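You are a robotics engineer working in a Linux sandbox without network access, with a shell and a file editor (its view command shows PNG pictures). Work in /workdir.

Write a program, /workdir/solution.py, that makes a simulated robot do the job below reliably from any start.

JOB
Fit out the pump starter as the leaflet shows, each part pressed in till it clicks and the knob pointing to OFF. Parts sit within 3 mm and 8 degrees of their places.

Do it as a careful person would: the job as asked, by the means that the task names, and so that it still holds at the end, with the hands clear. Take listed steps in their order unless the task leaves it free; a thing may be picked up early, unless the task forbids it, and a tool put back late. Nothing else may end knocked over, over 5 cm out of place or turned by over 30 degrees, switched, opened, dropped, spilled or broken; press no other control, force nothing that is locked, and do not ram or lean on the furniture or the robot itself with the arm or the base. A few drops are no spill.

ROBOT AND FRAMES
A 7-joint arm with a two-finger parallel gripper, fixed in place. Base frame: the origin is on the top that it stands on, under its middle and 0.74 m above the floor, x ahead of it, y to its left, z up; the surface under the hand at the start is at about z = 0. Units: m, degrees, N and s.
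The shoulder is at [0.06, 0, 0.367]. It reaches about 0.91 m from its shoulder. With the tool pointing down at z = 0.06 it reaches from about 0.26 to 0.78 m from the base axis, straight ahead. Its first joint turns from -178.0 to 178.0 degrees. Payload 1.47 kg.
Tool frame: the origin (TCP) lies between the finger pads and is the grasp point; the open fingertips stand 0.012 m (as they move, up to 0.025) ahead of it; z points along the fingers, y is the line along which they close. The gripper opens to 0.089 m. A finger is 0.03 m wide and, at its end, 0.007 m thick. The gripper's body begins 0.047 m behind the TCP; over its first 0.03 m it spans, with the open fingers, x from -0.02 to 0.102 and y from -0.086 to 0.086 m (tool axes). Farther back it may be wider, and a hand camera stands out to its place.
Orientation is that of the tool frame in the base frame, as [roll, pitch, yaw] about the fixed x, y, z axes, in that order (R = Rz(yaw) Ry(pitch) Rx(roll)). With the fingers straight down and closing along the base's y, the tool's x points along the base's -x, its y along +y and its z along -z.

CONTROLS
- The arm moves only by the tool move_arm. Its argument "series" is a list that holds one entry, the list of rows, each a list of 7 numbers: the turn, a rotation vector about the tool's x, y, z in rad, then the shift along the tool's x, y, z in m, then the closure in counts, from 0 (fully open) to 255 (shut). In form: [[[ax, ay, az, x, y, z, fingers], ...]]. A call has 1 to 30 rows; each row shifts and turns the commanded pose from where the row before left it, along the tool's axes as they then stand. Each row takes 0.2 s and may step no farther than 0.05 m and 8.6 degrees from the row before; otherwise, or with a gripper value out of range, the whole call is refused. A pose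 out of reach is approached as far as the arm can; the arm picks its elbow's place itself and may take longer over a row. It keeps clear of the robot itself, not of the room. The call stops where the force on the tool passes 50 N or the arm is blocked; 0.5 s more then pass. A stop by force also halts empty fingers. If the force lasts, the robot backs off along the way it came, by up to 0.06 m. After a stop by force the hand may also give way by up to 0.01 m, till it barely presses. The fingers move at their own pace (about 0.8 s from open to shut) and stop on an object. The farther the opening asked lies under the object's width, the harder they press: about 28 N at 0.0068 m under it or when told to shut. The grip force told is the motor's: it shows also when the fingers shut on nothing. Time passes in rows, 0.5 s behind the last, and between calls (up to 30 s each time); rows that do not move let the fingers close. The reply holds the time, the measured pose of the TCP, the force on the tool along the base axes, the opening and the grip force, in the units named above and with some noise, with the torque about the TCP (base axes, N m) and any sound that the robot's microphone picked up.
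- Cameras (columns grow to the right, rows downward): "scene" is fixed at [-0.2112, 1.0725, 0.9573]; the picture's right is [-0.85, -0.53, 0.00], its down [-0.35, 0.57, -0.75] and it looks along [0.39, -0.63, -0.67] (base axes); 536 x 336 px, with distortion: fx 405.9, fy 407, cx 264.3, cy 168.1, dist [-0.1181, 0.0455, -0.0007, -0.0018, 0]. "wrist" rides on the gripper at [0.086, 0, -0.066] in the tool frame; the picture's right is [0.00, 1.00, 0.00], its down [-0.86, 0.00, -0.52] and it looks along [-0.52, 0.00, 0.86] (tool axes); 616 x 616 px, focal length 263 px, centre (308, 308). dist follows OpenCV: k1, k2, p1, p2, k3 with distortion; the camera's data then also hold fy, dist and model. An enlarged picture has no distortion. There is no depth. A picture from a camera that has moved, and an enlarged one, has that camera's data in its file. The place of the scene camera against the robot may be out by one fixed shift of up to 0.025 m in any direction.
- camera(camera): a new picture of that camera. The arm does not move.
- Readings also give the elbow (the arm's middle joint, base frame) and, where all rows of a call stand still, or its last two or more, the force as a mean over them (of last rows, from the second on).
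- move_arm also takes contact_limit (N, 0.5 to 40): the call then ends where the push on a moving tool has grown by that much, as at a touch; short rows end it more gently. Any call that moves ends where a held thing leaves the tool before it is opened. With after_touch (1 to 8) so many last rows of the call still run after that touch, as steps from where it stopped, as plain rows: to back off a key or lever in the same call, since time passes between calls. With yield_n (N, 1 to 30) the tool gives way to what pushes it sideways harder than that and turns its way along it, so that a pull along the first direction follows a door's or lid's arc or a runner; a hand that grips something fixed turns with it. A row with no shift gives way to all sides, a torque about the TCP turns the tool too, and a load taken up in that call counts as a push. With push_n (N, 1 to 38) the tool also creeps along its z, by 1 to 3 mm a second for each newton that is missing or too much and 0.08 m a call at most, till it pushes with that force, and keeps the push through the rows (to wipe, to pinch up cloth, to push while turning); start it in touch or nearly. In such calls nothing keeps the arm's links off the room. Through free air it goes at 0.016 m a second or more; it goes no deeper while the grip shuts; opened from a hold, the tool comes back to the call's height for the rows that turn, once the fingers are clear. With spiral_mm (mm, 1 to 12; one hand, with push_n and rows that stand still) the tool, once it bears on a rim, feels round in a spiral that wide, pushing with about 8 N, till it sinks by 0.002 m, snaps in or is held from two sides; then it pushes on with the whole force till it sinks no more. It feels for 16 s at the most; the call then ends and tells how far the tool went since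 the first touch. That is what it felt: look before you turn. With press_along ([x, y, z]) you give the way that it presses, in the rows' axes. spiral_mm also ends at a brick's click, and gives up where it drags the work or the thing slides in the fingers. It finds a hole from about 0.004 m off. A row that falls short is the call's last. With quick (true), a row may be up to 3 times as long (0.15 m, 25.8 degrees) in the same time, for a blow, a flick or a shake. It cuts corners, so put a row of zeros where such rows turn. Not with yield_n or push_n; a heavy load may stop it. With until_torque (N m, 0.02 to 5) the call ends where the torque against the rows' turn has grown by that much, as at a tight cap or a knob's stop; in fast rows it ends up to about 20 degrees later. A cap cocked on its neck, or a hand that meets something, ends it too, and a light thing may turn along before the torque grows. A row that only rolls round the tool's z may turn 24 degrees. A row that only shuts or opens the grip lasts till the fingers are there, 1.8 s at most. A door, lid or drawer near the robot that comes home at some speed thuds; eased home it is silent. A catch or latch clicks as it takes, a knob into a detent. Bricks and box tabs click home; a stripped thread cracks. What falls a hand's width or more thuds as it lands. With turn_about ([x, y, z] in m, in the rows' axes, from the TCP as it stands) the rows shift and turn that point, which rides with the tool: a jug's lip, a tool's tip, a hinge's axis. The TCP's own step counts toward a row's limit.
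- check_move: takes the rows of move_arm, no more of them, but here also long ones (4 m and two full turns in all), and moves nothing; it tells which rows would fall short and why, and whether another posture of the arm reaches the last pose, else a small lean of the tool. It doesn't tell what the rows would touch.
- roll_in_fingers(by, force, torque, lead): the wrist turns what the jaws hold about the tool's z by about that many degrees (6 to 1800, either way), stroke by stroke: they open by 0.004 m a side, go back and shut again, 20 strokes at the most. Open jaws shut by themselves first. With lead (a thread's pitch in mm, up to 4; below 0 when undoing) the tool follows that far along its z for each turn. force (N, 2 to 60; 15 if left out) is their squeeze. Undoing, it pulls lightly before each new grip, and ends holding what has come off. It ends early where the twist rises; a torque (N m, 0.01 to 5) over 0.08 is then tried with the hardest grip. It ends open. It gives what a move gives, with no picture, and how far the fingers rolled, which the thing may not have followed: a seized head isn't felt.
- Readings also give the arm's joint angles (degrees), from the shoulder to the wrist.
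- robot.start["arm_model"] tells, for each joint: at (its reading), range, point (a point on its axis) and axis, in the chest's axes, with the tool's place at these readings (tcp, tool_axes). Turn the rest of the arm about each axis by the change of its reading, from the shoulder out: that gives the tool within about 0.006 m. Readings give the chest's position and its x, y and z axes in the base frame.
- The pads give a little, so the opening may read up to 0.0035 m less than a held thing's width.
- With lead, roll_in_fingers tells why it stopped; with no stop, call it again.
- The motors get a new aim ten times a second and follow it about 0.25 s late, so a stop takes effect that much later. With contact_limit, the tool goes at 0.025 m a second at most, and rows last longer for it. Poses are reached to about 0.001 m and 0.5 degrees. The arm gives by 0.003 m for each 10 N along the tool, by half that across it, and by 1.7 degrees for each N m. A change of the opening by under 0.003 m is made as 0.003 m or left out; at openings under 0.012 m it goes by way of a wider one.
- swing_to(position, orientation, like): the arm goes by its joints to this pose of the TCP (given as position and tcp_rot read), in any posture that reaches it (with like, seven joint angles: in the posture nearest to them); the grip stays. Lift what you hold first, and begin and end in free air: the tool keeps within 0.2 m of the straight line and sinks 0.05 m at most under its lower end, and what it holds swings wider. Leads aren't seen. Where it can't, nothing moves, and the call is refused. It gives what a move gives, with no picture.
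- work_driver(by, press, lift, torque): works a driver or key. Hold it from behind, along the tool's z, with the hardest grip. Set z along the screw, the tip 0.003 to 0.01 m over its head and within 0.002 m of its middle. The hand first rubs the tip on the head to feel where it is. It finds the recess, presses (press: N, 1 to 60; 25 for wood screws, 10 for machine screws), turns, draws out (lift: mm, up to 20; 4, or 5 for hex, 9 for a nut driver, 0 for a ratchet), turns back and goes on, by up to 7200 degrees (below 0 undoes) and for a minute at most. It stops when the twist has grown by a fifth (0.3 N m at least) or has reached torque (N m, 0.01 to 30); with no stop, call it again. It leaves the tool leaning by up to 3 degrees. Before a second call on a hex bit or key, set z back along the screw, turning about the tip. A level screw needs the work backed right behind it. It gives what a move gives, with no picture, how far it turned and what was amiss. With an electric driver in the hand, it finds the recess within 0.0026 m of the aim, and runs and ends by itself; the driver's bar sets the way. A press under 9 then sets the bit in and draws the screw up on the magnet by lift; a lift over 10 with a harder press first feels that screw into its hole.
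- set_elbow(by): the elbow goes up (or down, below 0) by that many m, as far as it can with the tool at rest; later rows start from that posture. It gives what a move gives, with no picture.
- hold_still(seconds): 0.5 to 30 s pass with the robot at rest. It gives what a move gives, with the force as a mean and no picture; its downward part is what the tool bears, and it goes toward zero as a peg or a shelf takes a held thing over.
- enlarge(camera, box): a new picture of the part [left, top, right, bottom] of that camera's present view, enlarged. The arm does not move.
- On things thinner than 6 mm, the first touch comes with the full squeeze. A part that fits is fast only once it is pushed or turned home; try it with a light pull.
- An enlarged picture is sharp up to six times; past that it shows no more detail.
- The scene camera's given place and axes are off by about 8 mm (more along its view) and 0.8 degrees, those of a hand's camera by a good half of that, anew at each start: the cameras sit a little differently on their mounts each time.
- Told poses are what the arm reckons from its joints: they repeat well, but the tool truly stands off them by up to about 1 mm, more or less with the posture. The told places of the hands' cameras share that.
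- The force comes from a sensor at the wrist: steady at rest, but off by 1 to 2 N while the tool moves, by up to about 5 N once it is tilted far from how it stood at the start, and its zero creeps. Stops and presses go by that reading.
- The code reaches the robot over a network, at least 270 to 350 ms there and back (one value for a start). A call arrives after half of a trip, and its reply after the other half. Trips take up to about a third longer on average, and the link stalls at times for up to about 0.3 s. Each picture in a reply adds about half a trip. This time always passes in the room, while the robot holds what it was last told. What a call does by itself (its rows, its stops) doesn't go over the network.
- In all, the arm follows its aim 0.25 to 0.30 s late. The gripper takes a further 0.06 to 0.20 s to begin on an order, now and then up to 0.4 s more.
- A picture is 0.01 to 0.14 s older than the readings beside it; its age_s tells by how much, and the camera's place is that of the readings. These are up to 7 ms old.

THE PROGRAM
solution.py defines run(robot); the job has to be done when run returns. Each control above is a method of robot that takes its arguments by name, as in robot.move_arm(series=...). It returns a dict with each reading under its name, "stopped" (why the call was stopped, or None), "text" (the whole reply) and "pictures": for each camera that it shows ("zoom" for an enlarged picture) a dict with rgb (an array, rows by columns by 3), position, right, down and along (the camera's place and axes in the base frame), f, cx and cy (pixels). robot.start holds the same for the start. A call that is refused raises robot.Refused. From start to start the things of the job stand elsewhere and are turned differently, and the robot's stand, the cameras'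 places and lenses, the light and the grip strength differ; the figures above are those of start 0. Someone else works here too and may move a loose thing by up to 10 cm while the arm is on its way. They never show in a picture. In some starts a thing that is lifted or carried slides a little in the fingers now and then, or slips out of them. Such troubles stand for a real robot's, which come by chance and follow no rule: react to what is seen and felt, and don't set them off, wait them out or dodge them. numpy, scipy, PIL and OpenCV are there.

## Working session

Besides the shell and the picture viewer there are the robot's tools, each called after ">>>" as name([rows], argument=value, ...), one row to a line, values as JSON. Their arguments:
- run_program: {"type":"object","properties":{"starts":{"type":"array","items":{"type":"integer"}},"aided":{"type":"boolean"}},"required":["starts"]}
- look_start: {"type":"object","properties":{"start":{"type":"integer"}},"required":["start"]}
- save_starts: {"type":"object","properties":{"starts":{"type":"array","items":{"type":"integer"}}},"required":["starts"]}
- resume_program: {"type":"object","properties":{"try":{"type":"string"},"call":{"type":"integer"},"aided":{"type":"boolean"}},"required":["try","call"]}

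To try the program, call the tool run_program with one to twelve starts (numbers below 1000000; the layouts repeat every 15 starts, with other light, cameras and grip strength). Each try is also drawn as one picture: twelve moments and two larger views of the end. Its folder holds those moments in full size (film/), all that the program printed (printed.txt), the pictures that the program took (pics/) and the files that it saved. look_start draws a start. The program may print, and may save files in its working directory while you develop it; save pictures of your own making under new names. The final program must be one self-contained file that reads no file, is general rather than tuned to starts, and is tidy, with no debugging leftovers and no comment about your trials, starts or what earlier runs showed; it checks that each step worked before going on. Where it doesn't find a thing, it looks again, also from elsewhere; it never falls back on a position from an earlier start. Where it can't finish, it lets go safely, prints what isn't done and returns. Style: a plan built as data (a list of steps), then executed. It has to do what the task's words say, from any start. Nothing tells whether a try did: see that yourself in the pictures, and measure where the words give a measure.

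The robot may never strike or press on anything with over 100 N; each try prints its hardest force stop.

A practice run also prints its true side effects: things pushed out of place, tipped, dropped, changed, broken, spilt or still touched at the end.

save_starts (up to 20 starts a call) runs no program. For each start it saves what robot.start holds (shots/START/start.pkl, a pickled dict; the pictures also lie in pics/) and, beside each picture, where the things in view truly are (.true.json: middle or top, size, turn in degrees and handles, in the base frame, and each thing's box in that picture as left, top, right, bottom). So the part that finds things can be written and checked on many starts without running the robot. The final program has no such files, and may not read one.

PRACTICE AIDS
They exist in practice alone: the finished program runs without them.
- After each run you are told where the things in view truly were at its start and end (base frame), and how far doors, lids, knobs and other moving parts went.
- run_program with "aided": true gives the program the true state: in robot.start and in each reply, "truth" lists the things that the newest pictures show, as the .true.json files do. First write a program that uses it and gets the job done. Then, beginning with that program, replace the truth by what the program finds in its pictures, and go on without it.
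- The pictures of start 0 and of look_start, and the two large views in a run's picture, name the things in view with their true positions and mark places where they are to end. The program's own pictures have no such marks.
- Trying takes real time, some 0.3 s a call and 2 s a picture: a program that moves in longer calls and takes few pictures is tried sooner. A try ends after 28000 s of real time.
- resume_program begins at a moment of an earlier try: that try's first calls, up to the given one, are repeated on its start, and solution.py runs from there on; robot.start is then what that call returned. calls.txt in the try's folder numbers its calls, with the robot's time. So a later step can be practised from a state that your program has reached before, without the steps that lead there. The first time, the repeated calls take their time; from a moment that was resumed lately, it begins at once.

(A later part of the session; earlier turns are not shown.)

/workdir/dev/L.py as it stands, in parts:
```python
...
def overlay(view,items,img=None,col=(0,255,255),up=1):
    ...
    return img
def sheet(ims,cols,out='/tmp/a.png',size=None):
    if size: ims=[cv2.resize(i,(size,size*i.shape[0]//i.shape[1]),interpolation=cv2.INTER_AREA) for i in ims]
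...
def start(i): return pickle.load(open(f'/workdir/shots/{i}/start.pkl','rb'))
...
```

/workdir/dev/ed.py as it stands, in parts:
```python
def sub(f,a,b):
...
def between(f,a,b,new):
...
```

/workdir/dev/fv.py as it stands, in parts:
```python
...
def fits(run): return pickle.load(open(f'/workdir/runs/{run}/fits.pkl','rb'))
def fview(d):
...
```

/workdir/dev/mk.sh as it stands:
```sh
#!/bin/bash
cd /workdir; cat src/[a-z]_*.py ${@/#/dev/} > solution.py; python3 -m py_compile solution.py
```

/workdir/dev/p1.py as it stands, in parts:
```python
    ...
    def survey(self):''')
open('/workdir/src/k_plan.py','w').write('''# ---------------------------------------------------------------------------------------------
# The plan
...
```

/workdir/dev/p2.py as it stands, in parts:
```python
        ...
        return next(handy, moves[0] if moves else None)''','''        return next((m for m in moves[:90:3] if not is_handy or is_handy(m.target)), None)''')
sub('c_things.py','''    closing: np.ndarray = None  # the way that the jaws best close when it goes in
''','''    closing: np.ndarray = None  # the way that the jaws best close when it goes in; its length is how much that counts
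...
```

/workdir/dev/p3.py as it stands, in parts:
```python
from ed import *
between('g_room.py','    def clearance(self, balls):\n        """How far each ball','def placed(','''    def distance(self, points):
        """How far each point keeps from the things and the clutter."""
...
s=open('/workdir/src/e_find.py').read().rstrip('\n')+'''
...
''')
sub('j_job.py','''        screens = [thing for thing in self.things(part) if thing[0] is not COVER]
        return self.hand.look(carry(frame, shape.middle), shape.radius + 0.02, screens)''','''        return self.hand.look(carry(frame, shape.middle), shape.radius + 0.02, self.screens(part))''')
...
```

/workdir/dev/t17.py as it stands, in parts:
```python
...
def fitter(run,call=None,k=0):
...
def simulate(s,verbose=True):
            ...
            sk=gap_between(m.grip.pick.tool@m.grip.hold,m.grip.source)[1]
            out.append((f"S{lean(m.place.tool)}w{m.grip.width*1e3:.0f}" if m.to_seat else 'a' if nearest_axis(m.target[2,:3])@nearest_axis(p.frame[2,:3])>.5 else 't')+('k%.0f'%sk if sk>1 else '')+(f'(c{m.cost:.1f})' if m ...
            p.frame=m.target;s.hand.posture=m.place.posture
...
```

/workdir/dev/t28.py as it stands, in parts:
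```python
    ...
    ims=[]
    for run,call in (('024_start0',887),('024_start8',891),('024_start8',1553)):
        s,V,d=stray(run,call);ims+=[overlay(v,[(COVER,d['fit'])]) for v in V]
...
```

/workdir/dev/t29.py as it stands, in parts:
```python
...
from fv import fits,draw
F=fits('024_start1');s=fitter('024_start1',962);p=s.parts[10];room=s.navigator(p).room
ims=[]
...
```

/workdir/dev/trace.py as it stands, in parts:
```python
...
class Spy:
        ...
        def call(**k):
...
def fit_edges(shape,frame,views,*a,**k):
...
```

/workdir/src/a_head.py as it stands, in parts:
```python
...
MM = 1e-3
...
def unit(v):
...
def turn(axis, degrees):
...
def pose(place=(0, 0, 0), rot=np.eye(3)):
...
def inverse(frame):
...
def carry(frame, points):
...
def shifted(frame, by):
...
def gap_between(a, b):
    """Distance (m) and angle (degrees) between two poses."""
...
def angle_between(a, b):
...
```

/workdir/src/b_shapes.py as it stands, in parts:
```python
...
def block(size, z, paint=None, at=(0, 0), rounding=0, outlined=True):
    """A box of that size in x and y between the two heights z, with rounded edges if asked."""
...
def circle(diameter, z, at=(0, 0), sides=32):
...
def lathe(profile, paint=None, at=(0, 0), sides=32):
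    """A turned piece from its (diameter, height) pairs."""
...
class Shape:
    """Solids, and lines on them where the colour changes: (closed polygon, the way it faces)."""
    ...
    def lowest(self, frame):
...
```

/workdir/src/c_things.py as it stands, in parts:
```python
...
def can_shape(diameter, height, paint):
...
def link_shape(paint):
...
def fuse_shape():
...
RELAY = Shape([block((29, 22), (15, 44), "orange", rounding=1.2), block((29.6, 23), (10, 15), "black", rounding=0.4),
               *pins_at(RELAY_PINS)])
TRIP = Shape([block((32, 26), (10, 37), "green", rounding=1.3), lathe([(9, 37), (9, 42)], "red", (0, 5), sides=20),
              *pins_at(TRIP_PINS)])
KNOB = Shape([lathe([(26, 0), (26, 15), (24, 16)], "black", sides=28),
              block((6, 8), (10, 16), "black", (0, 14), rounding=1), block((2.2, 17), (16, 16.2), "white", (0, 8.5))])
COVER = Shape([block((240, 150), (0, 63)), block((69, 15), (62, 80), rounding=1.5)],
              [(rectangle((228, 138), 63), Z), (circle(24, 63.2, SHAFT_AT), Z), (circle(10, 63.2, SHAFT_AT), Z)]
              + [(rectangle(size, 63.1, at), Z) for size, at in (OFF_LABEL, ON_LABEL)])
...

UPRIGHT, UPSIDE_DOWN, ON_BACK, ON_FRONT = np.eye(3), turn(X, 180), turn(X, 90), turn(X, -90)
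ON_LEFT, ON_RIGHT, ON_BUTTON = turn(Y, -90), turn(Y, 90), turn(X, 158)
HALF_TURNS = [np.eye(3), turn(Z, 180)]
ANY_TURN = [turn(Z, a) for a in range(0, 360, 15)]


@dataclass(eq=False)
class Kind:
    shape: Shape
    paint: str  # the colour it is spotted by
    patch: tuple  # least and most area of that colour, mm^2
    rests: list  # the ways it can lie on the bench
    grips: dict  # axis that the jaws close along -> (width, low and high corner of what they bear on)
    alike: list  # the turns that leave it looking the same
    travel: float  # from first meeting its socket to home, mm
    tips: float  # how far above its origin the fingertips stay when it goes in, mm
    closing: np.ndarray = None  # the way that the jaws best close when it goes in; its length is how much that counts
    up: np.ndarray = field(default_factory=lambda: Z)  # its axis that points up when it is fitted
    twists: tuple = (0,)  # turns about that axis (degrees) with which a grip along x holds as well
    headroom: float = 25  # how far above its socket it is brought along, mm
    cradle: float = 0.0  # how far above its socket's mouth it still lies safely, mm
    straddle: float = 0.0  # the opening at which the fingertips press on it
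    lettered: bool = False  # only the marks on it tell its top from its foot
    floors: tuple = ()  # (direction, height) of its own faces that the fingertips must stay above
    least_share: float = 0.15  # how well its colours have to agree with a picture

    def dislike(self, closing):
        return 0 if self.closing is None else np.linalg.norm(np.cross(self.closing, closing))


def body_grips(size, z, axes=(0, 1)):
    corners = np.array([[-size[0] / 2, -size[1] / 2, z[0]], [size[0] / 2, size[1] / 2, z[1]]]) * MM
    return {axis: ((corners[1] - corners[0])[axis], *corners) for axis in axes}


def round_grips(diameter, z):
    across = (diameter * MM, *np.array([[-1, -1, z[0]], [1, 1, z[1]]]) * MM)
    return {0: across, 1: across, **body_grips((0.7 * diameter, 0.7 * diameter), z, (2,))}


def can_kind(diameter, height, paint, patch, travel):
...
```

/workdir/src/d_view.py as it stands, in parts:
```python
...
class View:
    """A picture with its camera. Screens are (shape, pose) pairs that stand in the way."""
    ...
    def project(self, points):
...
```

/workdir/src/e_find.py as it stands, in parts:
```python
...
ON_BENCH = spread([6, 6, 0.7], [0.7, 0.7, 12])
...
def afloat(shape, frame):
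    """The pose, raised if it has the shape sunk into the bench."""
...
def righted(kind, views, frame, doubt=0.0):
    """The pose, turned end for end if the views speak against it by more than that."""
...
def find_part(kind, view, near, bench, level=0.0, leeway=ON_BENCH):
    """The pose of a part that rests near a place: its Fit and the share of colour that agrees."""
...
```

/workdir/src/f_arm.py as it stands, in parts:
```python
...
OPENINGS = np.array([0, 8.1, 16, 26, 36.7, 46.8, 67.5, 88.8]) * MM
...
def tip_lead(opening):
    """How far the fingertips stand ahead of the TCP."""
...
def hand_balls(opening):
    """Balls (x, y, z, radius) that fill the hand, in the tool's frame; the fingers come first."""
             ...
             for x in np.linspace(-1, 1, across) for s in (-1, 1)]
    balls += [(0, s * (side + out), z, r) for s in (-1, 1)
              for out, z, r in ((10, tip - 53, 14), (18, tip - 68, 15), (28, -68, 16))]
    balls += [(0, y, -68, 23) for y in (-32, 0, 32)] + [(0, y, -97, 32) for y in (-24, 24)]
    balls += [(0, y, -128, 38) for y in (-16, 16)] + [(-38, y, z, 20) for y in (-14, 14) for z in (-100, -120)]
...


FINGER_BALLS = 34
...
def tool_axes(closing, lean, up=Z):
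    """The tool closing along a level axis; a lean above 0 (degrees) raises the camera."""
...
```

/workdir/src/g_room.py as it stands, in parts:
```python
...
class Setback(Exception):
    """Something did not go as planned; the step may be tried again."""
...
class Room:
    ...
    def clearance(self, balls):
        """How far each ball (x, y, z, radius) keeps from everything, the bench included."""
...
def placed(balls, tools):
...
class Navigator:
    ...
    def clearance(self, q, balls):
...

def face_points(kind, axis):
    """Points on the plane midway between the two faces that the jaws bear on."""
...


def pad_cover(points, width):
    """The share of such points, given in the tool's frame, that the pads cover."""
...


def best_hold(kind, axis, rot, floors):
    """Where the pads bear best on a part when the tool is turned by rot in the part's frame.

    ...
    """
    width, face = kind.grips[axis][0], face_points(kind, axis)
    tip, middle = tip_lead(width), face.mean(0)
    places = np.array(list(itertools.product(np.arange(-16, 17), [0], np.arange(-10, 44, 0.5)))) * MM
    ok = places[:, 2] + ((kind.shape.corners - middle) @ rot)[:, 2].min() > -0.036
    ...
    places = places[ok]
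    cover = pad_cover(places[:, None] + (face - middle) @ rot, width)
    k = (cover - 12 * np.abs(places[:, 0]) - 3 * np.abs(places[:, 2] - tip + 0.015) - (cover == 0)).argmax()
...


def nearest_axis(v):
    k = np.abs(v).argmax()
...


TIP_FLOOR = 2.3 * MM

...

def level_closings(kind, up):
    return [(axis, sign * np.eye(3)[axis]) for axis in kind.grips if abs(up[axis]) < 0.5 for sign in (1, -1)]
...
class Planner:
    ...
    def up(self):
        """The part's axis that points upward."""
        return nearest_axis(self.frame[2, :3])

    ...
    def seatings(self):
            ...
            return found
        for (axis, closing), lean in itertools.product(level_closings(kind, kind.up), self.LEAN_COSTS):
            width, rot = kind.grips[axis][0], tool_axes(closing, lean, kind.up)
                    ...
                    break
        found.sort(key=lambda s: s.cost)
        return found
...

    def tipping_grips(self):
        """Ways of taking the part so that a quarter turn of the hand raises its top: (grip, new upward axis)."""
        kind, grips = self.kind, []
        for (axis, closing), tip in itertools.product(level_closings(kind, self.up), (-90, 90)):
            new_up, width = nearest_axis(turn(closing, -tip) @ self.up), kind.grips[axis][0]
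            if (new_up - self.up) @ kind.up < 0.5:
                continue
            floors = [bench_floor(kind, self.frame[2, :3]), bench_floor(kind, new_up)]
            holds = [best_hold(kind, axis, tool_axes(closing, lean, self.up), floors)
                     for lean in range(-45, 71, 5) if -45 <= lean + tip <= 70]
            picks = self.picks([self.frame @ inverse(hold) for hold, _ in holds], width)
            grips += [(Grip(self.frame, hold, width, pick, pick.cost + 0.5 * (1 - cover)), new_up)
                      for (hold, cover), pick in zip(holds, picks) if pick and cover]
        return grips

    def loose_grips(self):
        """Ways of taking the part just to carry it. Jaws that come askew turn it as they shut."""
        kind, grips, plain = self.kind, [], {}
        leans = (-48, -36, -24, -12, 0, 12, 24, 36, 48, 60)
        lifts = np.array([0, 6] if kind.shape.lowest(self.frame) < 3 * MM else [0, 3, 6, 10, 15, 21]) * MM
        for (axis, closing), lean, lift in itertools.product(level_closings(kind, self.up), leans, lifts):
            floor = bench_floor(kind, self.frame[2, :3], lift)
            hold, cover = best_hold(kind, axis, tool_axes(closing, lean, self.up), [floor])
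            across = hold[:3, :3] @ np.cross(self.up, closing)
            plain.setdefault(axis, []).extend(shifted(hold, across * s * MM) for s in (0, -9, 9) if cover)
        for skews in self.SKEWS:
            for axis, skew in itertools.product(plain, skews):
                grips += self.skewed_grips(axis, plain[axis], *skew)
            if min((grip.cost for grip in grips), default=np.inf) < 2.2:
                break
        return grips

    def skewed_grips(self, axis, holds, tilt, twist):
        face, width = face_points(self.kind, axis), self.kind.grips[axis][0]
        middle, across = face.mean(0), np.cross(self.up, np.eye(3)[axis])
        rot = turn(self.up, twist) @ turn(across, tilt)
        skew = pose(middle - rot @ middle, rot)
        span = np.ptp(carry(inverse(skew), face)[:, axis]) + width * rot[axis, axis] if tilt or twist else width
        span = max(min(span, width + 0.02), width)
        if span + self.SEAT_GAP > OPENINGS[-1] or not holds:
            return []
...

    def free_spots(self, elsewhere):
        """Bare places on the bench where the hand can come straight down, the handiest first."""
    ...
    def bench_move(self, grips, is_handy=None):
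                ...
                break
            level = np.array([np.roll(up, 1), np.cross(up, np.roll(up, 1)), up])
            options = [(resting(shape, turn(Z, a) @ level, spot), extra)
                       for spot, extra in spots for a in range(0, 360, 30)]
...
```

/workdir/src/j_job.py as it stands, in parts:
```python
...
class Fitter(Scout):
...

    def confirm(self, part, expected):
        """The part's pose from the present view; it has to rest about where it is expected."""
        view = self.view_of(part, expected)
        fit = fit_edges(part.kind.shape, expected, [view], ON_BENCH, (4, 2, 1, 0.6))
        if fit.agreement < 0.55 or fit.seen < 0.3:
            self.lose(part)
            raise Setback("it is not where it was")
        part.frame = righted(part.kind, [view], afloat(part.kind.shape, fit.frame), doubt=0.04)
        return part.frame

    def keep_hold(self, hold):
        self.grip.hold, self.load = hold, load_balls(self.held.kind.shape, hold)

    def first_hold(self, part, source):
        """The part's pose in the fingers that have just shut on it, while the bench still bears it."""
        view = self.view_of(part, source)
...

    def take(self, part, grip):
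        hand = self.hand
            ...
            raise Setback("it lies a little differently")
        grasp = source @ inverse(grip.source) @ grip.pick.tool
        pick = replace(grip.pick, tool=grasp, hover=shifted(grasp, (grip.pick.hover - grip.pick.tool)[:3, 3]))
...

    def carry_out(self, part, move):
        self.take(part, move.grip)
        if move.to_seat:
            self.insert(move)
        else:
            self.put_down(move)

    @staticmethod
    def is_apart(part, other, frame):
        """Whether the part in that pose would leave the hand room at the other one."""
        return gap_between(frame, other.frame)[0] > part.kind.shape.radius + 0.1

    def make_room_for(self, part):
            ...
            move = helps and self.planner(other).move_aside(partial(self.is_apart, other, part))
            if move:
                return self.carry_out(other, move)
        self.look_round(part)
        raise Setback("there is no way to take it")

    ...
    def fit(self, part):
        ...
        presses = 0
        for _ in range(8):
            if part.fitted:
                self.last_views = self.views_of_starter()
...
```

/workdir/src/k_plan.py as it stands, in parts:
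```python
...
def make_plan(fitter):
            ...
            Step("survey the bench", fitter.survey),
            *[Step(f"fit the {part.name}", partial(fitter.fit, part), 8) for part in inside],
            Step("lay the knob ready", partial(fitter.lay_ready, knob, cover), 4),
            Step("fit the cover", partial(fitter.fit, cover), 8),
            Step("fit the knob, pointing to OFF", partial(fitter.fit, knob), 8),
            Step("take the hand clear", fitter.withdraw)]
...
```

```bash
cd /workdir; cat src/b_shapes.py; sed -n 75,193p src/d_view.py
```

```text
# ---------------------------------------------------------------------------------------------
# Shapes (given in mm, kept in m)
# ---------------------------------------------------------------------------------------------

class Solid:
    """A convex piece of a thing."""

    def __init__(self, points_mm, paint=None, outlined=True, turned=False):
        hull = ConvexHull(np.asarray(points_mm, float) * MM)
        self.paint, self.outlined, self.turned = paint, outlined, turned
        self.corners = hull.points[hull.vertices]
        _, first = np.unique(hull.equations.round(6), axis=0, return_index=True)
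        self.planes = hull.equations[first]
        face, side = np.nonzero(hull.neighbors > np.arange(len(hull.neighbors))[:, None])
        normals = np.stack([hull.equations[face, :3], hull.equations[hull.neighbors[face, side], :3]], 1)
        ends = np.stack([hull.simplices[face, (side + 1) % 3], hull.simplices[face, (side + 2) % 3]], 1)
        bent = (normals[:, 0] * normals[:, 1]).sum(1) < 0.9999
        self.edges, self.edge_normals = hull.points[ends[bent]], normals[bent]

    def outline(self, eye):
        facing = (self.edge_normals * (eye - self.edges[:, :1])).sum(2) > 0
        return self.edges[facing[:, 0] != facing[:, 1]]

    def hides(self, points, eye, grow=-0.15 * MM):
        """Which points have this solid between themselves and the eye."""
        near = points @ self.planes[:, :3].T + self.planes[:, 3] - grow
        far = eye @ self.planes[:, :3].T + self.planes[:, 3] - grow
        cut = near / np.where(np.abs(near - far) < 1e-12, 1e-12, near - far)
        enter = np.where(near > 0, np.where(far < 0, cut, 2), 0).max(1)
        leave = np.where((far > 0) & (near <= 0), cut, 1).min(1)
        return enter < leave


def block(size, z, paint=None, at=(0, 0), rounding=0, outlined=True):
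    """A box of that size in x and y between the two heights z, with rounded edges if asked."""
    half = np.array([size[0], size[1], z[1] - z[0]]) / 2 - rounding
    bulge = [rounding * unit(np.array(v)) for v in itertools.product((0, 1.0), repeat=3) if any(v)]
    middle = np.array([*at, (z[0] + z[1]) / 2])
    points = [middle + (half + b) * s for s in itertools.product((-1, 1), repeat=3) for b in bulge]
    return Solid(np.unique(points, axis=0), paint, outlined)


def circle(diameter, z, at=(0, 0), sides=32):
    a = np.linspace(0, 2 * np.pi, sides, endpoint=False)
    return np.c_[at[0] + diameter / 2 * np.cos(a), at[1] + diameter / 2 * np.sin(a), np.full(sides, z)]


def rectangle(size, z, at=(0, 0)):
    return np.array([[at[0] + sx * size[0] / 2, at[1] + sy * size[1] / 2, z]
                     for sx, sy in ((-1, -1), (1, -1), (1, 1), (-1, 1))])


def lathe(profile, paint=None, at=(0, 0), sides=32):
    """A turned piece from its (diameter, height) pairs."""
    return Solid(np.vstack([circle(d, z, at, sides) for d, z in profile]), paint, turned=True)


class Shape:
    """Solids, and lines on them where the colour changes: (closed polygon, the way it faces)."""

    def __init__(self, solids, lines=()):
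        self.solids = solids
        self.lines = [(np.stack([p, np.roll(p, -1, 0)], 1) * MM, facing) for p, facing in lines]
        self.corners = np.vstack([s.corners for s in solids])
        self.low, self.high = self.corners.min(0), self.corners.max(0)
        self.middle = (self.low + self.high) / 2
        self.radius = np.linalg.norm(self.corners - self.middle, axis=1).max()
        self.round = all(s.turned for s in solids)  # a spin about its z does not show

    def lowest(self, frame):
        return carry(frame, self.corners)[:, 2].min()

    def contour(self, eye, spacing):
        """Points on the edges that the eye sees, and the edges' directions there."""
        edges = [s.outline(eye) for s in self.solids if s.outlined]
        edges += [e for e, facing in self.lines if facing is None or unit(eye - e[0, 0]) @ facing > 0.2]
        edges = np.concatenate(edges)
        along = edges[:, 1] - edges[:, 0]
        length = np.linalg.norm(along, axis=1)
        run = np.cumsum(length)
        marks = np.arange(spacing / 2, run[-1], spacing)
        k = np.searchsorted(run, marks)
        points = edges[k, 1] - along[k] * ((run[k] - marks) / length[k])[:, None]
        seen = ~self.hides(points, eye)
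        return points[seen], (along[k] / length[k, None])[seen]

    def hides(self, points, eye, grow=-0.15 * MM):
        return np.any([s.hides(points, eye, grow) for s in self.solids], axis=0)


        crop.f, crop.centre, crop.size = self.f * zoom, self.centre * zoom - corner, np.array([side, side])
        crop.tones = None
        return crop

    def screened(self, points):
        hidden = np.zeros(len(points), bool)
        for shape, frame in self.screens:
            back = inverse(frame)
            hidden |= shape.hides(carry(back, points), carry(back, self.eye), grow=0.8 * MM)
        return hidden


class EdgeMatch:
    """The steps of colour that a view shows across a shape's expected contour."""
    CHOICES = 3

    def __init__(self, view, shape, frame, reach):
        scale = view.scale_at(carry(frame, shape.middle))
        spacing = max(3 / scale, shape.radius / 32)
        points, along = shape.contour(carry(inverse(frame), view.eye), spacing)
        world = carry(frame, points)
        pixels = view.project(world)
        tangent = view.project(carry(frame, points + along * 1e-4)) - pixels
        speed = np.linalg.norm(tangent, axis=1)
        keep = view.holds(pixels, 4) & (speed > 0.2e-4 * scale) & ~view.screened(world)
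        self.view, self.scale, self.points, self.pixels = view, scale, points[keep], pixels[keep]
        self.seen = keep.mean() if len(keep) else 0
        tangent = tangent[keep] / speed[keep, None]
        self.normals = tangent[:, ::-1] * [1, -1]
        self.offsets = self.strength = np.zeros((0, self.CHOICES))
        if keep.any():
            self.scan(tangent, max(3, int(reach * scale + 1)))

    def scan(self, tangent, half):
        across = np.arange(-half - 2, half + 3)
        grid = (self.pixels[:, None, None] + self.normals[:, None, None] * across[:, None]
                + tangent[:, None, None] * np.array([-1.5, 0, 1.5])[:, None, None]).astype(np.float32)
        strips = cv2.remap(self.view.tones, grid.reshape(len(grid), -1, 2), None, cv2.INTER_LINEAR,
                           borderMode=cv2.BORDER_REPLICATE).reshape(len(grid), 3, -1, 3).mean(1)
        slope = np.linalg.norm(strips[:, 2:] - strips[:, :-2], axis=2)
        before, here, after = slope[:, :-2], slope[:, 1:-1], slope[:, 2:]
        peaks = np.where((here > before) & (here >= after) & (here > 0.035), here, 0)
        place = across[2:-2] + 0.5 * (after - before) / np.maximum(2 * here - before - after, 1e-6)
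        best = np.argsort(-peaks, axis=1)[:, :self.CHOICES]
        self.offsets = np.take_along_axis(place, best, 1)
        peaks = np.take_along_axis(peaks, best, 1)
        self.strength = np.minimum(peaks / 0.12, 1) * peaks / np.maximum(peaks[:, :1], 1e-6)

    def moved(self, frame):
        """How far the contour has moved across itself at this pose, in pixels."""
        return ((self.view.project(carry(frame, self.points)) - self.pixels) * self.normals).sum(1)

    def misses(self, frame, tolerance):
        """For each point: the way to its likeliest step (m) and the trust in that step."""
        ways = (self.offsets - self.moved(frame)[:, None]) / self.scale
        trust = self.strength / (1 + (ways / max(tolerance, 0.7 / self.scale)) ** 2) ** 2
        k = trust.argmax(1)[:, None]
        return np.take_along_axis(ways, k, 1)[:, 0], np.take_along_axis(trust, k, 1)[:, 0]

    def slopes(self, frame):
        """How the contour moves (m) with a step of the thing, and with a step of the camera."""
        camera = self.view.frame[:3, :3]
        world = carry(frame, self.points)
        local = (world - self.view.eye) @ camera
        pull = np.c_[self.normals, -(self.normals * local[:, :2]).sum(1) / local[:, 2]]
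        pull *= self.view.f / self.scale / local[:, 2:]
        outer = pull @ camera.T
        return np.c_[outer, np.cross(world - frame[:3, 3], outer)], -np.c_[pull, np.cross(local, pull)]


@dataclass
class Fit:
    frame: np.ndarray
    agreement: float  # the share of the visible contour that lies on an edge of the pictures
    seen: float  # the share of the contour that is in view
    mount: np.ndarray = None


EDGE_NOISE = 0.5 * MM


def fit_edges(shape, frame, views, leeway, reaches_mm=(5, 2.5, 1.2, 0.7), expected=None, axes=np.eye(3),
              mount=None):
    """Move the shape till its contour lies on the views' edges.

    leeway is how far the pose may lie from the expected one, along the given axes. Given a mount,
    the correction of the camera's place on the hand is fitted too.
    """
    expected = frame if expected is None else expected
    n = 6 if mount is None else 12
    basis = np.eye(12)
    basis[:3, :3] = basis[3:6, 3:6] = axes
    stiffness = (basis @ np.diag(1 / np.r_[leeway, spread(6, 0.6)] ** 2) @ basis.T)[:n, :n]
    for reach in np.array(reaches_mm) * MM:
        matches = [EdgeMatch(view, shape, frame, reach) for view in views]
        for tolerance in reach * np.array([1, 0.7, 0.5, 0.35, 0.3]):
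            off = np.r_[step_between(expected, frame), () if mount is None else mount]
            normal, pull = stiffness.copy(), -stiffness @ off
            normal[3:6, 3:6] += 1e8 * shape.round * np.outer(frame[:3, 2], frame[:3, 2])
            for match in matches:
                ways, trust = match.misses(frame, tolerance)
                slopes = np.hstack(match.slopes(frame))[:, :n]
                weight = trust / (EDGE_NOISE ** 2 + (1.5 / match.scale) ** 2)
                normal += slopes.T @ (slopes * weight[:, None])
                pull += slopes.T @ (ways * weight)
            step = np.linalg.solve(normal, pull)
            frame = nudged(frame, step[:6])
            if mount is not None:
                mount = mount + step[6:]
                for view in views:
                    view.remount(mount)
    on_edge = []
    for match in matches:
        ways, trust = match.misses(frame, 0.5 * MM)
        on_edge.append((np.abs(ways) < 0.25 * MM + 0.7 / match.scale) & (trust > 0.1))
    on_edge = np.concatenate(on_edge)
    return Fit(frame, on_edge.mean() if len(on_edge) > 15 else 0.0, max(m.seen for m in matches), mount)
```

```bash
cd /workdir/dev; cat > e11.py <<'EOF'
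def run(robot):
    import pickle
    h=Hand(robot);eye=np.array(robot.start['pictures']['scene']['position']);out=[]
    at=np.array([.12,.55,.42]);x=unit(at-eye);y=unit(np.cross(x,Z));z=np.cross(x,y)
    if z[2]>0: y,z=-y,-z
    h.glide(pose(at,np.column_stack([x,y,z])),.03)
    for o in (.089,.06,.04,.022,.008):
        h.set_fingers(o);h.call('hold_still',seconds=.5)
        v=View(robot.start['pictures']['scene']);u,w=v.project(carry(h.tool,[0,0,-.06]));r=62
        p=robot.enlarge(camera='scene',box=[int(u-r),int(w-r),int(u+r),int(w+r)])['pictures']['zoom']
        out.append((p,h.tool,h.opening))
    pickle.dump(out,open('hand.pkl','wb'))
EOF
./mk.sh e11.py
```

```text
(no output)
```

>>> run_program(starts=[0])

```text
start 0: the program ran to its end; ended at 24 s after 16 calls; force stops 0; side effects: none; picture: runs/025_start0/film.png
truly, at the start (base frame, m): black start capacitor middle [0.414, 0.443, 0.018], turned -111.0 degrees; silver run capacitor middle [0.419, 0.186, 0.014], turned 164.0 degrees; orange plug-in relay middle [0.18, 0.513, 0.011], turned -44.0 degrees; green overload trip middle [0.333, 0.397, 0.013], turned 174.0 degrees; cartridge fuse middle [0.191, 0.274, 0.007], turned 46.0 degrees; cartridge fuse middle [0.261, 0.551, 0.007], turned 90.0 degrees; red link plug middle [0.173, 0.188, 0.007], turned 10.0 degrees; yellow link plug middle [0.369, 0.314, 0.007], turned 57.0 degrees; blue link plug middle [0.581, 0.457, 0.007], turned -101.0 degrees; clear starter cover middle [0.243, -0.089, 0.04], turned -104.0 degrees; black pointer knob middle [0.378, -0.003, 0.008], turned 13.0 degrees
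truly, at the end (base frame, m): black start capacitor middle [0.414, 0.443, 0.018], turned -111.0 degrees; silver run capacitor middle [0.419, 0.186, 0.014], turned 164.0 degrees; orange plug-in relay middle [0.18, 0.513, 0.011], turned -44.0 degrees; green overload trip middle [0.333, 0.397, 0.013], turned 174.0 degrees; cartridge fuse middle [0.191, 0.274, 0.007], turned 46.0 degrees; cartridge fuse middle [0.261, 0.551, 0.007], turned 90.0 degrees; red link plug middle [0.173, 0.188, 0.007], turned 10.0 degrees; yellow link plug middle [0.369, 0.314, 0.007], turned 57.0 degrees; blue link plug middle [0.581, 0.457, 0.007], turned -101.0 degrees; clear starter cover middle [0.243, -0.089, 0.04], turned -104.0 degrees; black pointer knob middle [0.378, -0.003, 0.008], turned 13.0 degrees
```

```bash
cd /workdir/dev; cat > t30.py <<'EOF'
from L import *
ims=[]
for p,T,o in pickle.load(open('../runs/025_start0/hand.pkl','rb'))[:5]:
    v=View(p);S=3
    y,z=np.meshgrid(np.arange(-110,110,1/S),np.arange(-150,45,1/S))
    sh=np.array(eval(sys.argv[1])) if len(sys.argv)>1 else np.zeros(3)
    P=carry(T,(np.dstack([0*y,y,z])+sh)*MM);img=cv2.remap(v.rgb,v.project(P).astype('f'),None,cv2.INTER_LINEAR);img=np.uint8(255*(img/255)**.6).copy()
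    for x,a,b,r in hand_balls(o)/MM:
        if abs(x)<9 and a>=0: cv2.circle(img,(int((a+110)*S),int((b+150)*S)),int(r*S),(0,255,255),1)
    for a in range(-100,101,20):
        for b in range(-140,41,20): cv2.circle(img,((a+110)*S,(b+150)*S),1+2*(a==0 and b==0),(255,0,0),-1)
    cv2.putText(img,'%.1f'%(o*1e3),(3,14),0,.5,(255,255,0));ims.append(img)
Image.fromarray(np.vstack([np.hstack(ims[:2]),np.hstack([ims[2],ims[4]])])).save('/tmp/a.png')
EOF
python3 t30.py
```

```text
(no output)
```

View /tmp/a.png

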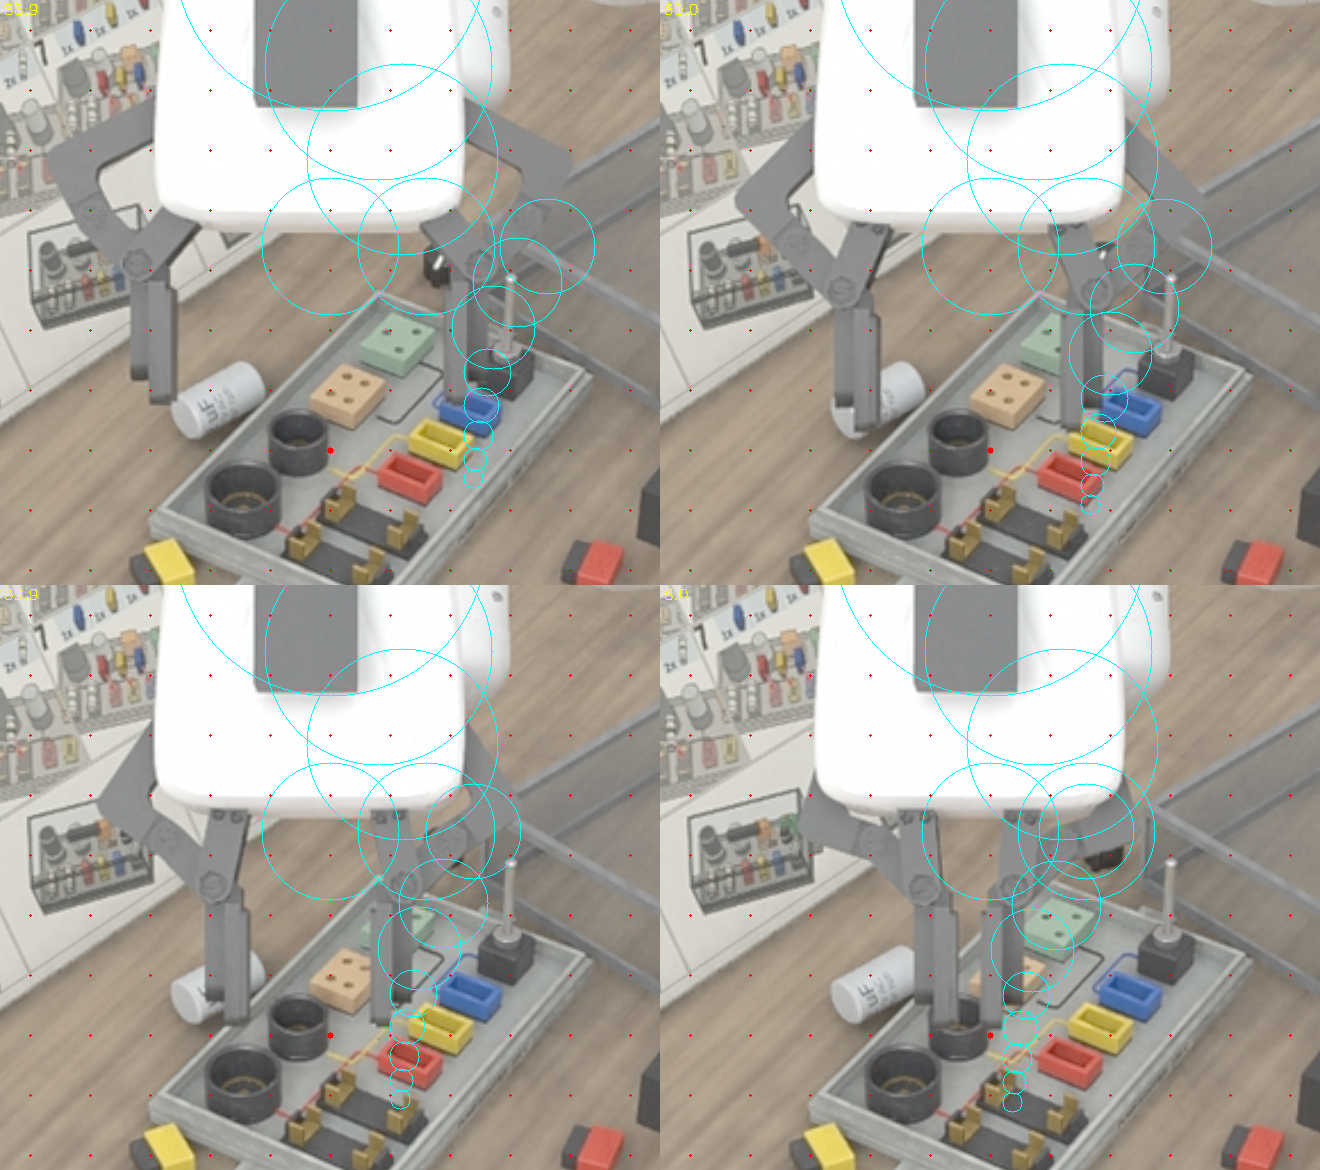

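```bash
cd /workdir/dev; cp -r ../src /tmp/src_before_pinch; cat > /tmp/ed2.py <<'EOF'
from ed import *
sub('f_arm.py','''    balls += [(0, s * (side + out), z, r) for s in (-1, 1)
              for out, z, r in ((10, tip - 53, 14), (18, tip - 68, 15), (28, -68, 16))]
''','''    swing = math.asin((side - 9) / 55) + math.radians(27)
    finger, pivot = np.array([side + 10, tip - 53, 14]), np.array([35, -91, 12])
    knuckle = pivot + [45 * math.sin(swing), 45 * math.cos(swing), 0]
    linkage = (finger, (finger + knuckle) / 2, knuckle, (knuckle + pivot) / 2)
    balls += [(0, s * y, z, r) for s in (-1, 1) for y, z, r in linkage]
''')
between('c_things.py','KNOB = Shape(','COVER = Shape(','''KNOB = Shape([lathe([(26, 0), (26, 15), (24, 16)], "black", sides=28),
              block((6, 8), (0, 16), "black", (0, 14), rounding=1), block((2.2, 17), (16, 16.2), "white", (0, 8.5))],
             [(circle(8.7, 0), -Z)])
''')
between('c_things.py','UPRIGHT, UPSIDE_DOWN, ON_BACK, ON_FRONT =','''@dataclass(eq=False)
class Part:''','''UPRIGHT, UPSIDE_DOWN, ON_BACK, ON_FRONT = np.eye(3), turn(X, 180), turn(X, 90), turn(X, -90)
ON_LEFT, ON_RIGHT, ON_BUTTON = turn(Y, -90), turn(Y, 90), turn(X, 158)
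ROLLED = 53  # on its side the knob rolls till its pointer is that many degrees from straight down
HALF_TURNS = [np.eye(3), turn(Z, 180)]
ANY_TURN = [turn(Z, a) for a in range(0, 360, 15)]


@dataclass(eq=False)
class Pinch:
    """A pair of faces for the jaws; face holds points on the plane midway between them."""
    closing: np.ndarray
    width: float
    face: np.ndarray
    cost: float  # how ill it suits putting the part in; if endless, it only serves to tip the part over


@dataclass(eq=False)
class Kind:
    shape: Shape
    paint: str  # the colour it is spotted by
    patch: tuple  # least and most area of that colour, mm^2
    rests: list  # the ways it can lie on the bench
    pinches: list
    alike: list  # the turns that leave it looking the same
    travel: float  # from first meeting its socket to home, mm
    tips: float  # how far above its origin the fingertips stay when it goes in, mm
    up: np.ndarray = field(default_factory=lambda: Z)  # its axis that points up when it is fitted
    headroom: float = 25  # how far above its socket it is brought along, mm
    cradle: float = 0.0  # how far above its socket's mouth it still lies safely, mm
    straddle: float = 0.0  # the opening at which the fingertips press on it
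    lettered: bool = False  # only the marks on it tell its top from its foot
    floors: tuple = ()  # (direction, height) of its own faces that the fingertips must stay above
    least_share: float = 0.15  # how well its colours have to agree with a picture

    def nearest_up(self, direction):
        """The axis, or the upward direction of a way of lying on its side, that is nearest to this one."""
        sides = [rest[2] for rest in self.rests if abs(rest[2, 2]) < 0.1]
        return max([*np.eye(3), *-np.eye(3), *sides], key=lambda up: up @ direction)

    def is_steady(self, up):
        return any((rest @ alike)[2] @ up > 0.9 for rest in self.rests for alike in self.alike)

    def level_closings(self, up, tipping=False):
        return [(pinch, sign * pinch.closing) for pinch in self.pinches for sign in (1, -1)
                if abs(pinch.closing @ up) < 0.05 and (tipping or pinch.cost < np.inf)]


def flat_pinch(axis, size, z, cost=0.0, at=(0, 0)):
    """The pinch along one axis of a block."""
    extent = np.array([*size, z[1] - z[0]]) * MM
    marks = [[0] if k == axis else np.linspace(-0.45, 0.45, 9) * extent[k] for k in range(3)]
    face = np.array(list(itertools.product(*marks))) + np.array([*at, np.mean(z)]) * MM
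    return Pinch(np.eye(3)[axis], extent[axis], face, cost)


def round_pinch(diameter, z, angle, cost=0.0):
    """The pinch across a cylinder, at that angle from its x."""
    pinch, rot = flat_pinch(0, (diameter, 2), z, cost), turn(Z, angle)
    return replace(pinch, closing=rot @ X, face=pinch.face @ rot.T)


def cylinder_pinches(diameter, z, side_cost=0.0):
    return [*(round_pinch(diameter, z, a, side_cost) for a in (0, 90)), flat_pinch(2, [0.7 * diameter] * 2, z)]


def block_pinches(size, z, costs):
    return [flat_pinch(axis, size, z, cost) for axis, cost in enumerate(costs)]


def can_kind(diameter, height, paint, patch, travel):
    return Kind(can_shape(diameter, height, paint), paint, patch, [ON_BACK, UPRIGHT],
                cylinder_pinches(diameter, (0, height)), ANY_TURN, travel, travel + 7, lettered=True)


def link_kind(paint):
    return Kind(link_shape(paint), paint, (200, 1300), [ON_RIGHT, UPRIGHT, UPSIDE_DOWN, ON_BACK],
                [*block_pinches((14, 30), (10, 28), (0, 1)), flat_pinch(2, (11, 22), (0, 28))], HALF_TURNS, 10, 14)


BLACK_CAN = can_kind(36, 56, "black", (850, 4600), 18)
SILVER_CAN = can_kind(28, 50, "white", (520, 3200), 16)
RELAY_KIND = Kind(RELAY, "orange", (350, 2400), [ON_BACK, UPRIGHT, UPSIDE_DOWN, ON_LEFT],
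                  [*block_pinches((29, 22), (15, 44), (1, 0)), flat_pinch(2, (21, 15), (0, 44))], HALF_TURNS, 10, 19)
TRIP_KIND = Kind(TRIP, "green", (500, 2600), [ON_BACK, ON_FRONT, UPRIGHT, ON_BUTTON, ON_LEFT, ON_RIGHT],
                 block_pinches((32, 26), (10, 37), (1, 0)), [np.eye(3)], 10, 16, straddle=16 * MM)
FUSE_KIND = Kind(fuse_shape(), "green", (20, 260), [ON_BACK], cylinder_pinches(14, (-25.5, 25.5), side_cost=3),
                 [np.eye(3), turn(Y, 180)], 8.5, -4.2, up=Y, cradle=2.5, least_share=0)
KNOB_KIND = Kind(KNOB, "black", (380, 1400),
                 [UPRIGHT, UPSIDE_DOWN, ON_LEFT @ turn(Z, 90 - ROLLED), ON_RIGHT @ turn(Z, ROLLED - 90)],
                 [*(round_pinch(26, (0, 16), a, abs(a) / 100) for a in (0, -18, 18, -35, 35)),
                  *(round_pinch(26, (0, 16), a, np.inf) for a in (-ROLLED, ROLLED)),
                  flat_pinch(1, (2, 31), (0, 16), 3, (0, 2.5)), flat_pinch(2, (18, 18), (0, 16))], [np.eye(3)], 8, 3.5)
COVER_KIND = Kind(COVER, "grey", (0, 0), [UPRIGHT], [flat_pinch(1, (30, 15), (63, 80))], [np.eye(3)], 7, 66,
                  headroom=93, floors=((Z, 66 * MM),))


''')
g='g_room.py'
between(g,'def face_points(kind, axis):','def pad_cover(','')
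sub(g,'def best_hold(kind, axis, rot, floors):','def best_hold(kind, pinch, rot, floors):')
sub(g,'''    width, face = kind.grips[axis][0], face_points(kind, axis)
    tip, middle = tip_lead(width), face.mean(0)
''','''    tip, middle = tip_lead(pinch.width), pinch.face.mean(0)
''')
sub(g,'(face - middle) @ rot, width)','(pinch.face - middle) @ rot, pinch.width)')
between(g,'def nearest_axis(v):','TIP_FLOOR = ','')
between(g,'def level_closings(kind, up):','''@dataclass
class Seating''','')
sub(g,'''        """The part's axis that points upward."""
        return nearest_axis(self.frame[2, :3])''','''        """The part's own direction that points upward."""
        return self.kind.nearest_up(self.frame[2, :3])''')
between(g,'        for (axis, closing), lean in itertools.product(level_closings(kind, kind.up)','        found.sort(key=lambda s: s.cost)','''        for (pinch, closing), lean in itertools.product(kind.level_closings(kind.up), self.LEAN_COSTS):
            for higher in (0, 2, 4):
                floor = kind.up, (kind.tips + higher) * MM
                hold, cover = best_hold(kind, pinch, tool_axes(closing, lean, kind.up), [floor])
                tools = (self.seat @ inverse(hold))[None]
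                if not cover or self.navigator.room.clearance(placed(hand_balls(pinch.width), tools)).min() < 0.8 * MM:
                    continue
                place, = self.navigator.reaches(tools, pinch.width + self.SEAT_GAP, (kind.travel + kind.headroom) * MM,
                                                0.2 * MM, slants=(0,))
                if place:
                    cost = self.LEAN_COSTS[lean] + pinch.cost + higher / 20 + place.cost
                    found.append(Seating(hold, pinch.width, place, cost))
                    break
''')
between(g,'    def tipping_grips(self):','    def free_spots(','''    def tipping_grips(self):
        """Ways of taking the part so that a quarter turn of the hand raises its top: (grip, new upward axis)."""
        kind, grips = self.kind, []
        for (pinch, closing), tip in itertools.product(kind.level_closings(self.up, tipping=True), (-90, 90)):
            new_up = turn(closing, -tip) @ self.up
            if (new_up - self.up) @ kind.up < 0.5 or not kind.is_steady(new_up):
                continue
            floors = [bench_floor(kind, self.frame[2, :3]), bench_floor(kind, new_up)]
            holds = [best_hold(kind, pinch, tool_axes(closing, lean, self.up), floors)
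                     for lean in range(-45, 71, 5) if -45 <= lean + tip <= 70]
            picks = self.picks([self.frame @ inverse(hold) for hold, _ in holds], pinch.width)
            grips += [(Grip(self.frame, hold, pinch.width, pick, pick.cost + 0.5 * (1 - cover)), new_up)
                      for (hold, cover), pick in zip(holds, picks) if pick and cover]
        return grips

    def loose_grips(self):
        """Ways of taking the part just to carry it. Jaws that come askew turn it as they shut."""
        kind, grips, plain = self.kind, [], {}
        leans = (-48, -36, -24, -12, 0, 12, 24, 36, 48, 60)
        lifts = np.array([0, 6] if kind.shape.lowest(self.frame) < 3 * MM else [0, 3, 6, 10, 15, 21]) * MM
        for (pinch, closing), lean, lift in itertools.product(kind.level_closings(self.up), leans, lifts):
            floor = bench_floor(kind, self.frame[2, :3], lift)
            hold, cover = best_hold(kind, pinch, tool_axes(closing, lean, self.up), [floor])
            across = hold[:3, :3] @ np.cross(self.up, closing)
            plain.setdefault(pinch, []).extend(shifted(hold, across * s * MM) for s in (0, -9, 9) if cover)
        for skews in self.SKEWS:
            for pinch, skew in itertools.product(plain, skews):
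                grips += self.skewed_grips(pinch, plain[pinch], *skew)
            if min((grip.cost for grip in grips), default=np.inf) < 2.2:
                break
        return grips

    def skewed_grips(self, pinch, holds, tilt, twist):
        """Grips with the jaws askew by so much. Past the part's diagonal they would turn it the wrong way."""
        middle, across = pinch.face.mean(0), np.cross(self.up, pinch.closing)
        less, rot, more = (turn(self.up, k * twist) @ turn(across, k * tilt) for k in (0.9, 1, 1.1))
        narrows = np.ptp(self.kind.shape.corners @ less @ pinch.closing) - np.ptp(
            self.kind.shape.corners @ more @ pinch.closing)
        skew, closing = pose(middle - rot @ middle, rot), rot @ pinch.closing
        span = np.ptp(pinch.face @ closing) + pinch.width * closing @ pinch.closing
        span = np.clip(span, pinch.width, pinch.width + 0.02)
        if narrows > 0.3 * MM or span + self.SEAT_GAP > OPENINGS[-1] or not holds:
            return []
        tools = np.array([self.frame @ skew @ inverse(hold) for hold in holds])
        tips = placed(hand_balls(span + self.GAP)[:FINGER_BALLS], tools)
        tools[:, 2, 3] += np.maximum(TIP_FLOOR - MM - (tips[..., 2] - tips[..., 3]).min(1), 0)
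        shut = [inverse(tool) @ self.frame @ skew for tool in tools]
        shut = [shifted(hold, -Y * carry(hold, middle)[1]) for hold in shut]
        covers = [pad_cover(carry(hold, pinch.face), pinch.width) for hold in shut]
        upset = 0.9 * self.kind.shape.radius * (abs(tilt) + abs(twist))
        return [Grip(self.frame, hold, pinch.width, pick,
                     pick.cost + upset + 1.5 * (1 - cover) + angle_between(tool[:3, 2], -Z) / 60)
                for tool, hold, cover, pick in zip(tools, shut, covers, self.picks(tools, span))
                if pick and cover > (0.2 if upset else 0.05)]

''')
sub(g,'''            level = np.array([np.roll(up, 1), np.cross(up, np.roll(up, 1)), up])
''','''            side = unit(np.cross(up, np.roll(up, 1)))
            level = np.array([np.cross(side, up), side, up])
''')
j='j_job.py'
between(j,'    def confirm(self, part, expected):','    def keep_hold(','''    def confirm(self, part, expected):
        """The part's pose from the present view; it has to rest about where it is expected."""
        kind, view = part.kind, self.view_of(part, expected)
        fit = fit_edges(kind.shape, expected, [view], ON_BENCH, (4, 2, 1, 0.6))
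        if fit.agreement < 0.85 and kind is not COVER_KIND:
            middle, level = carry(expected, kind.shape.middle), max(kind.shape.lowest(expected), 0)
            anew, share = find_part(kind, view, middle, self.bench, level)
            if anew and anew.agreement > fit.agreement + 0.1 and anew.seen > 0.7 and share > kind.least_share:
                fit = anew
        if fit.agreement < 0.55 or fit.seen < 0.3:
            self.lose(part)
            raise Setback("it is not where it was")
        part.frame = righted(kind, [view], afloat(kind.shape, fit.frame), doubt=0.04)

''')
between(j,'    def take(self, part, grip):','        grasp = source @ inverse','''    def approach(self, part, grip):
        """Bring the open hand over the part; whether that still lies as the grip was planned for."""
        self.hand.set_fingers(grip.pick.opening)
        self.go(grip.pick.posture)
        self.confirm(part, grip.source)
        far, angle = gap_between(part.frame, grip.source)
        return far < 5 * MM and angle < 8

    def take(self, part, grip):
        hand, source = self.hand, part.frame
''')
between(j,'    def carry_out(self, part, move):','    @staticmethod','''    def carry_out(self, part, move):
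        """Whether the move was made; if not, the part lies otherwise and needs a new one."""
        if not self.approach(part, move.grip):
            return False
        self.take(part, move.grip)
        if move.to_seat:
            self.insert(move)
        else:
            self.put_down(move)
        return True

''')
sub(j,'''        for _ in range(8):
            if part.fitted:''','''        for _ in range(12):
            if part.fitted:''')
sub(j,'''            if move:
                self.carry_out(part, move)

    def withdraw''','''            if move and not self.carry_out(part, move):
                raise Setback("it lies a little differently")

    def withdraw''')
for a in ('part), 8)','cover), 8)','knob), 8)'): sub('k_plan.py',a,a.replace('8','12'))
EOF
PYTHONPATH=. python3 /tmp/ed2.py; ./mk.sh; grep -n "nearest_axis\|\.grips\|dislike\|twists\|face_points" ../src/*.py
sed -i "s/nearest_axis(m.target\[2,:3\])@nearest_axis(p.frame\[2,:3\])>.5/m.target[2,:3]@p.frame[2,:3]>.7/" t17.py
export OMP_NUM_THREADS=1; (timeout 500 python3 t17.py 021 > /tmp/t17a.txt 2>&1 &) ; timeout 500 python3 t17.py 024 017; sleep 20; cat /tmp/t17a.txt
```

```text
start0 t,S-0w36 | a,t,S-0w28 | t,S0w22 | t,S12w26 | S-25w51 | S-12w51 | a,t,S25w30,P-15 | a,t,S-12w14,P-15 | ak12,t,S-12w14 | a,S12w15 | S25w26,P-15
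start1 t,S0w36 | a,t,S0w28 | t,S0w22 | ak12,t,S12w26 | S25w51 | a,S0w51 | a,t,S-0w30 | t,S-0w14 | t,S0w14 | S0w15 | a,S0w26
start3 a,t(c4.0),S0w36 | a,t,S-0w28 | t,S-0w22 | t,S12w26 | S25w51 | a(c5.6),S-0w51 | t,S-0w30 | a,t,S12w14 | t,S0w14 | S-12w15 | S0w26
start8 t,S0w36 | t,S-0w28 | t,S-0w22 | t,S12w26 | S25w51 | S-0w51 | t,S12w30 | a,t,S-0w14 | a,t,S-0w14 | S0w15 | a,S-25w26[16s]
start11 t,S-0w36 | t,S0w28 | a,t,S0w22 | ak24,t,S0w26 | S25w51 | a,S0w51 | t,S-0w30 | t,S12w14 | t,S-0w14 | S0w15 | S-12w26
start12 t,S-0w36 | a,t,S-0w28 | t,S-0w22 | t,S-0w26 | S25w51 | S0w51 | t,S0w30 | t,S-0w14 | t,S-0w14 | S12w15 | S25w26
start13 t,S0w36 | t,S-0w28 | a,t,S0w22 | t(c4.1),S-12w26 | S25w51 | S-0w51 | t,S-0w30 | t,S-0w14 | a,t,S-0w14 | S-0w15 | S38w26(c4.2)
start14 t,S0w36 | a,t,S0w28 | a,t,S0w22 | t,S12w26 | S38w51 | S-0w51 | t,S-0w30 | t,S-0w14 | t,S-0w14 | S25w15 | a,S0w26
start32 t,S0w36 | t,S-0w28 | a,t,S0w22 | t,S0w26 | S-25w51 | S25w51 | a,t,S-0w30 | t,S12w14 | a,t,S-0w14 | S25w15 | S12w26
start33 a,t(c4.2),S0w36 | a,t,S-0w28 | t,S-0w22 | t,S12w26 | S0w14 | a(c5.9),S-0w51 | a,t,S-0w30 | a,t,S12w14 | t,S0w14 | S12w15 | S-0w26
start34 t,S12w36 | t,S0w28 | t,S-0w22 | t,S12w26 | S25w51 | a,S-25w51 | t,S0w30 | t,S-0w14 | t,S-0w14 | S25w15 | S-0w26
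start37 t,S-0w36 | a,t,S-0w28 | t,S-0w22 | ak12,t,S12w26 | S-25w51 | a,S0w51 | t,S-12w30 | a,t,S-12w14 | t,S-0w14 | S12w15 | S12w26,P-15
start25 t,S-0w36 | a,t,S0w28 | t,S0w22 | t,S12w26 | S25w51(c7.3) | S-0w51 | t,S-25w14,P-15 | t,S-12w14,P-15 | ak15,t,S-12w14 | a,S12w15 | S-25w26,P-15
start35 t,S0w36 | a,t,S-0w28 | t,S0w22 | t,S12w26 | S-25w51 | S0w51 | t,S-0w30 | t,S-0w14 | a,t,S-0w14 | S25w15 | S-12w26,P-15
start36 a,t,S-0w36 | t,S-0w28 | a,t,S0w22 | t,S12w26 | S-0w14 | S0w51 | a,t,S-0w30 | t,S-0w14 | a,t,S-0w14 | S25w15 | S-0w26
start45 t,S-0w36 | a,t,S-0w28 | t,S0w22 | t,S12w26 | S-25w51 | S0w51 | a,t,S25w30,P-15 | a,t,S-12w14,P-15 | a,t,S-12w14 | a,S12w15 | S12w26(c4.0),P-15
start49 t,S12w36 | t,S0w28 | t,S-0w22 | t,S-0w26 | S25w51 | a,S-25w51 | t,S0w30 | t,S-0w14 | t,S-0w14 | S25w15 | S-0w26
start52 t,S-0w36 | a,t,S-0w28 | t,S0w22 | ak12,t,S12w26 | S-25w51 | a,S0w51 | t,S-12w30 | a,t,S-12w14 | t,S0w14 | S12w15 | S12w26,P-15
```

```bash
cd /workdir/dev; cat > t31.py <<'EOF'
from fv import *
from t17 import fitter
ims=[]
for run,calls in (('024_start1',(1112,1121,1133,1150,1170)),('024_start8',(1849,1869,1886,1914,1933,1945,1966,1975,1994))):
    F=fits(run);s=fitter(run,k=-1)
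    for d in F:
        if d['tag']=='confirm' and any(abs(d['call']-c)<2 for c in calls):
            v=fview(d);t=time.time();f,sh=find_part(KNOB_KIND,v,carry(d['expected'],KNOB.middle),s.bench)
            img=overlay(v,[(KNOB,f.frame)],np.uint8(255*(v.rgb/255)**.55));h=img.shape[0];img=cv2.resize(img[h//6:-h//6,h//6:-h//6],(280,280),interpolation=cv2.INTER_AREA)
            cv2.putText(img,f"{d['call']} {f.agreement:.2f} {sh:.2f} {np.round(f.frame[2,:3],1)}",(3,14),0,0.45,(255,255,0));ims.append(img)
sheet(ims,5)
EOF
OMP_NUM_THREADS=1 python3 t31.py
```

```text
(no output)
```

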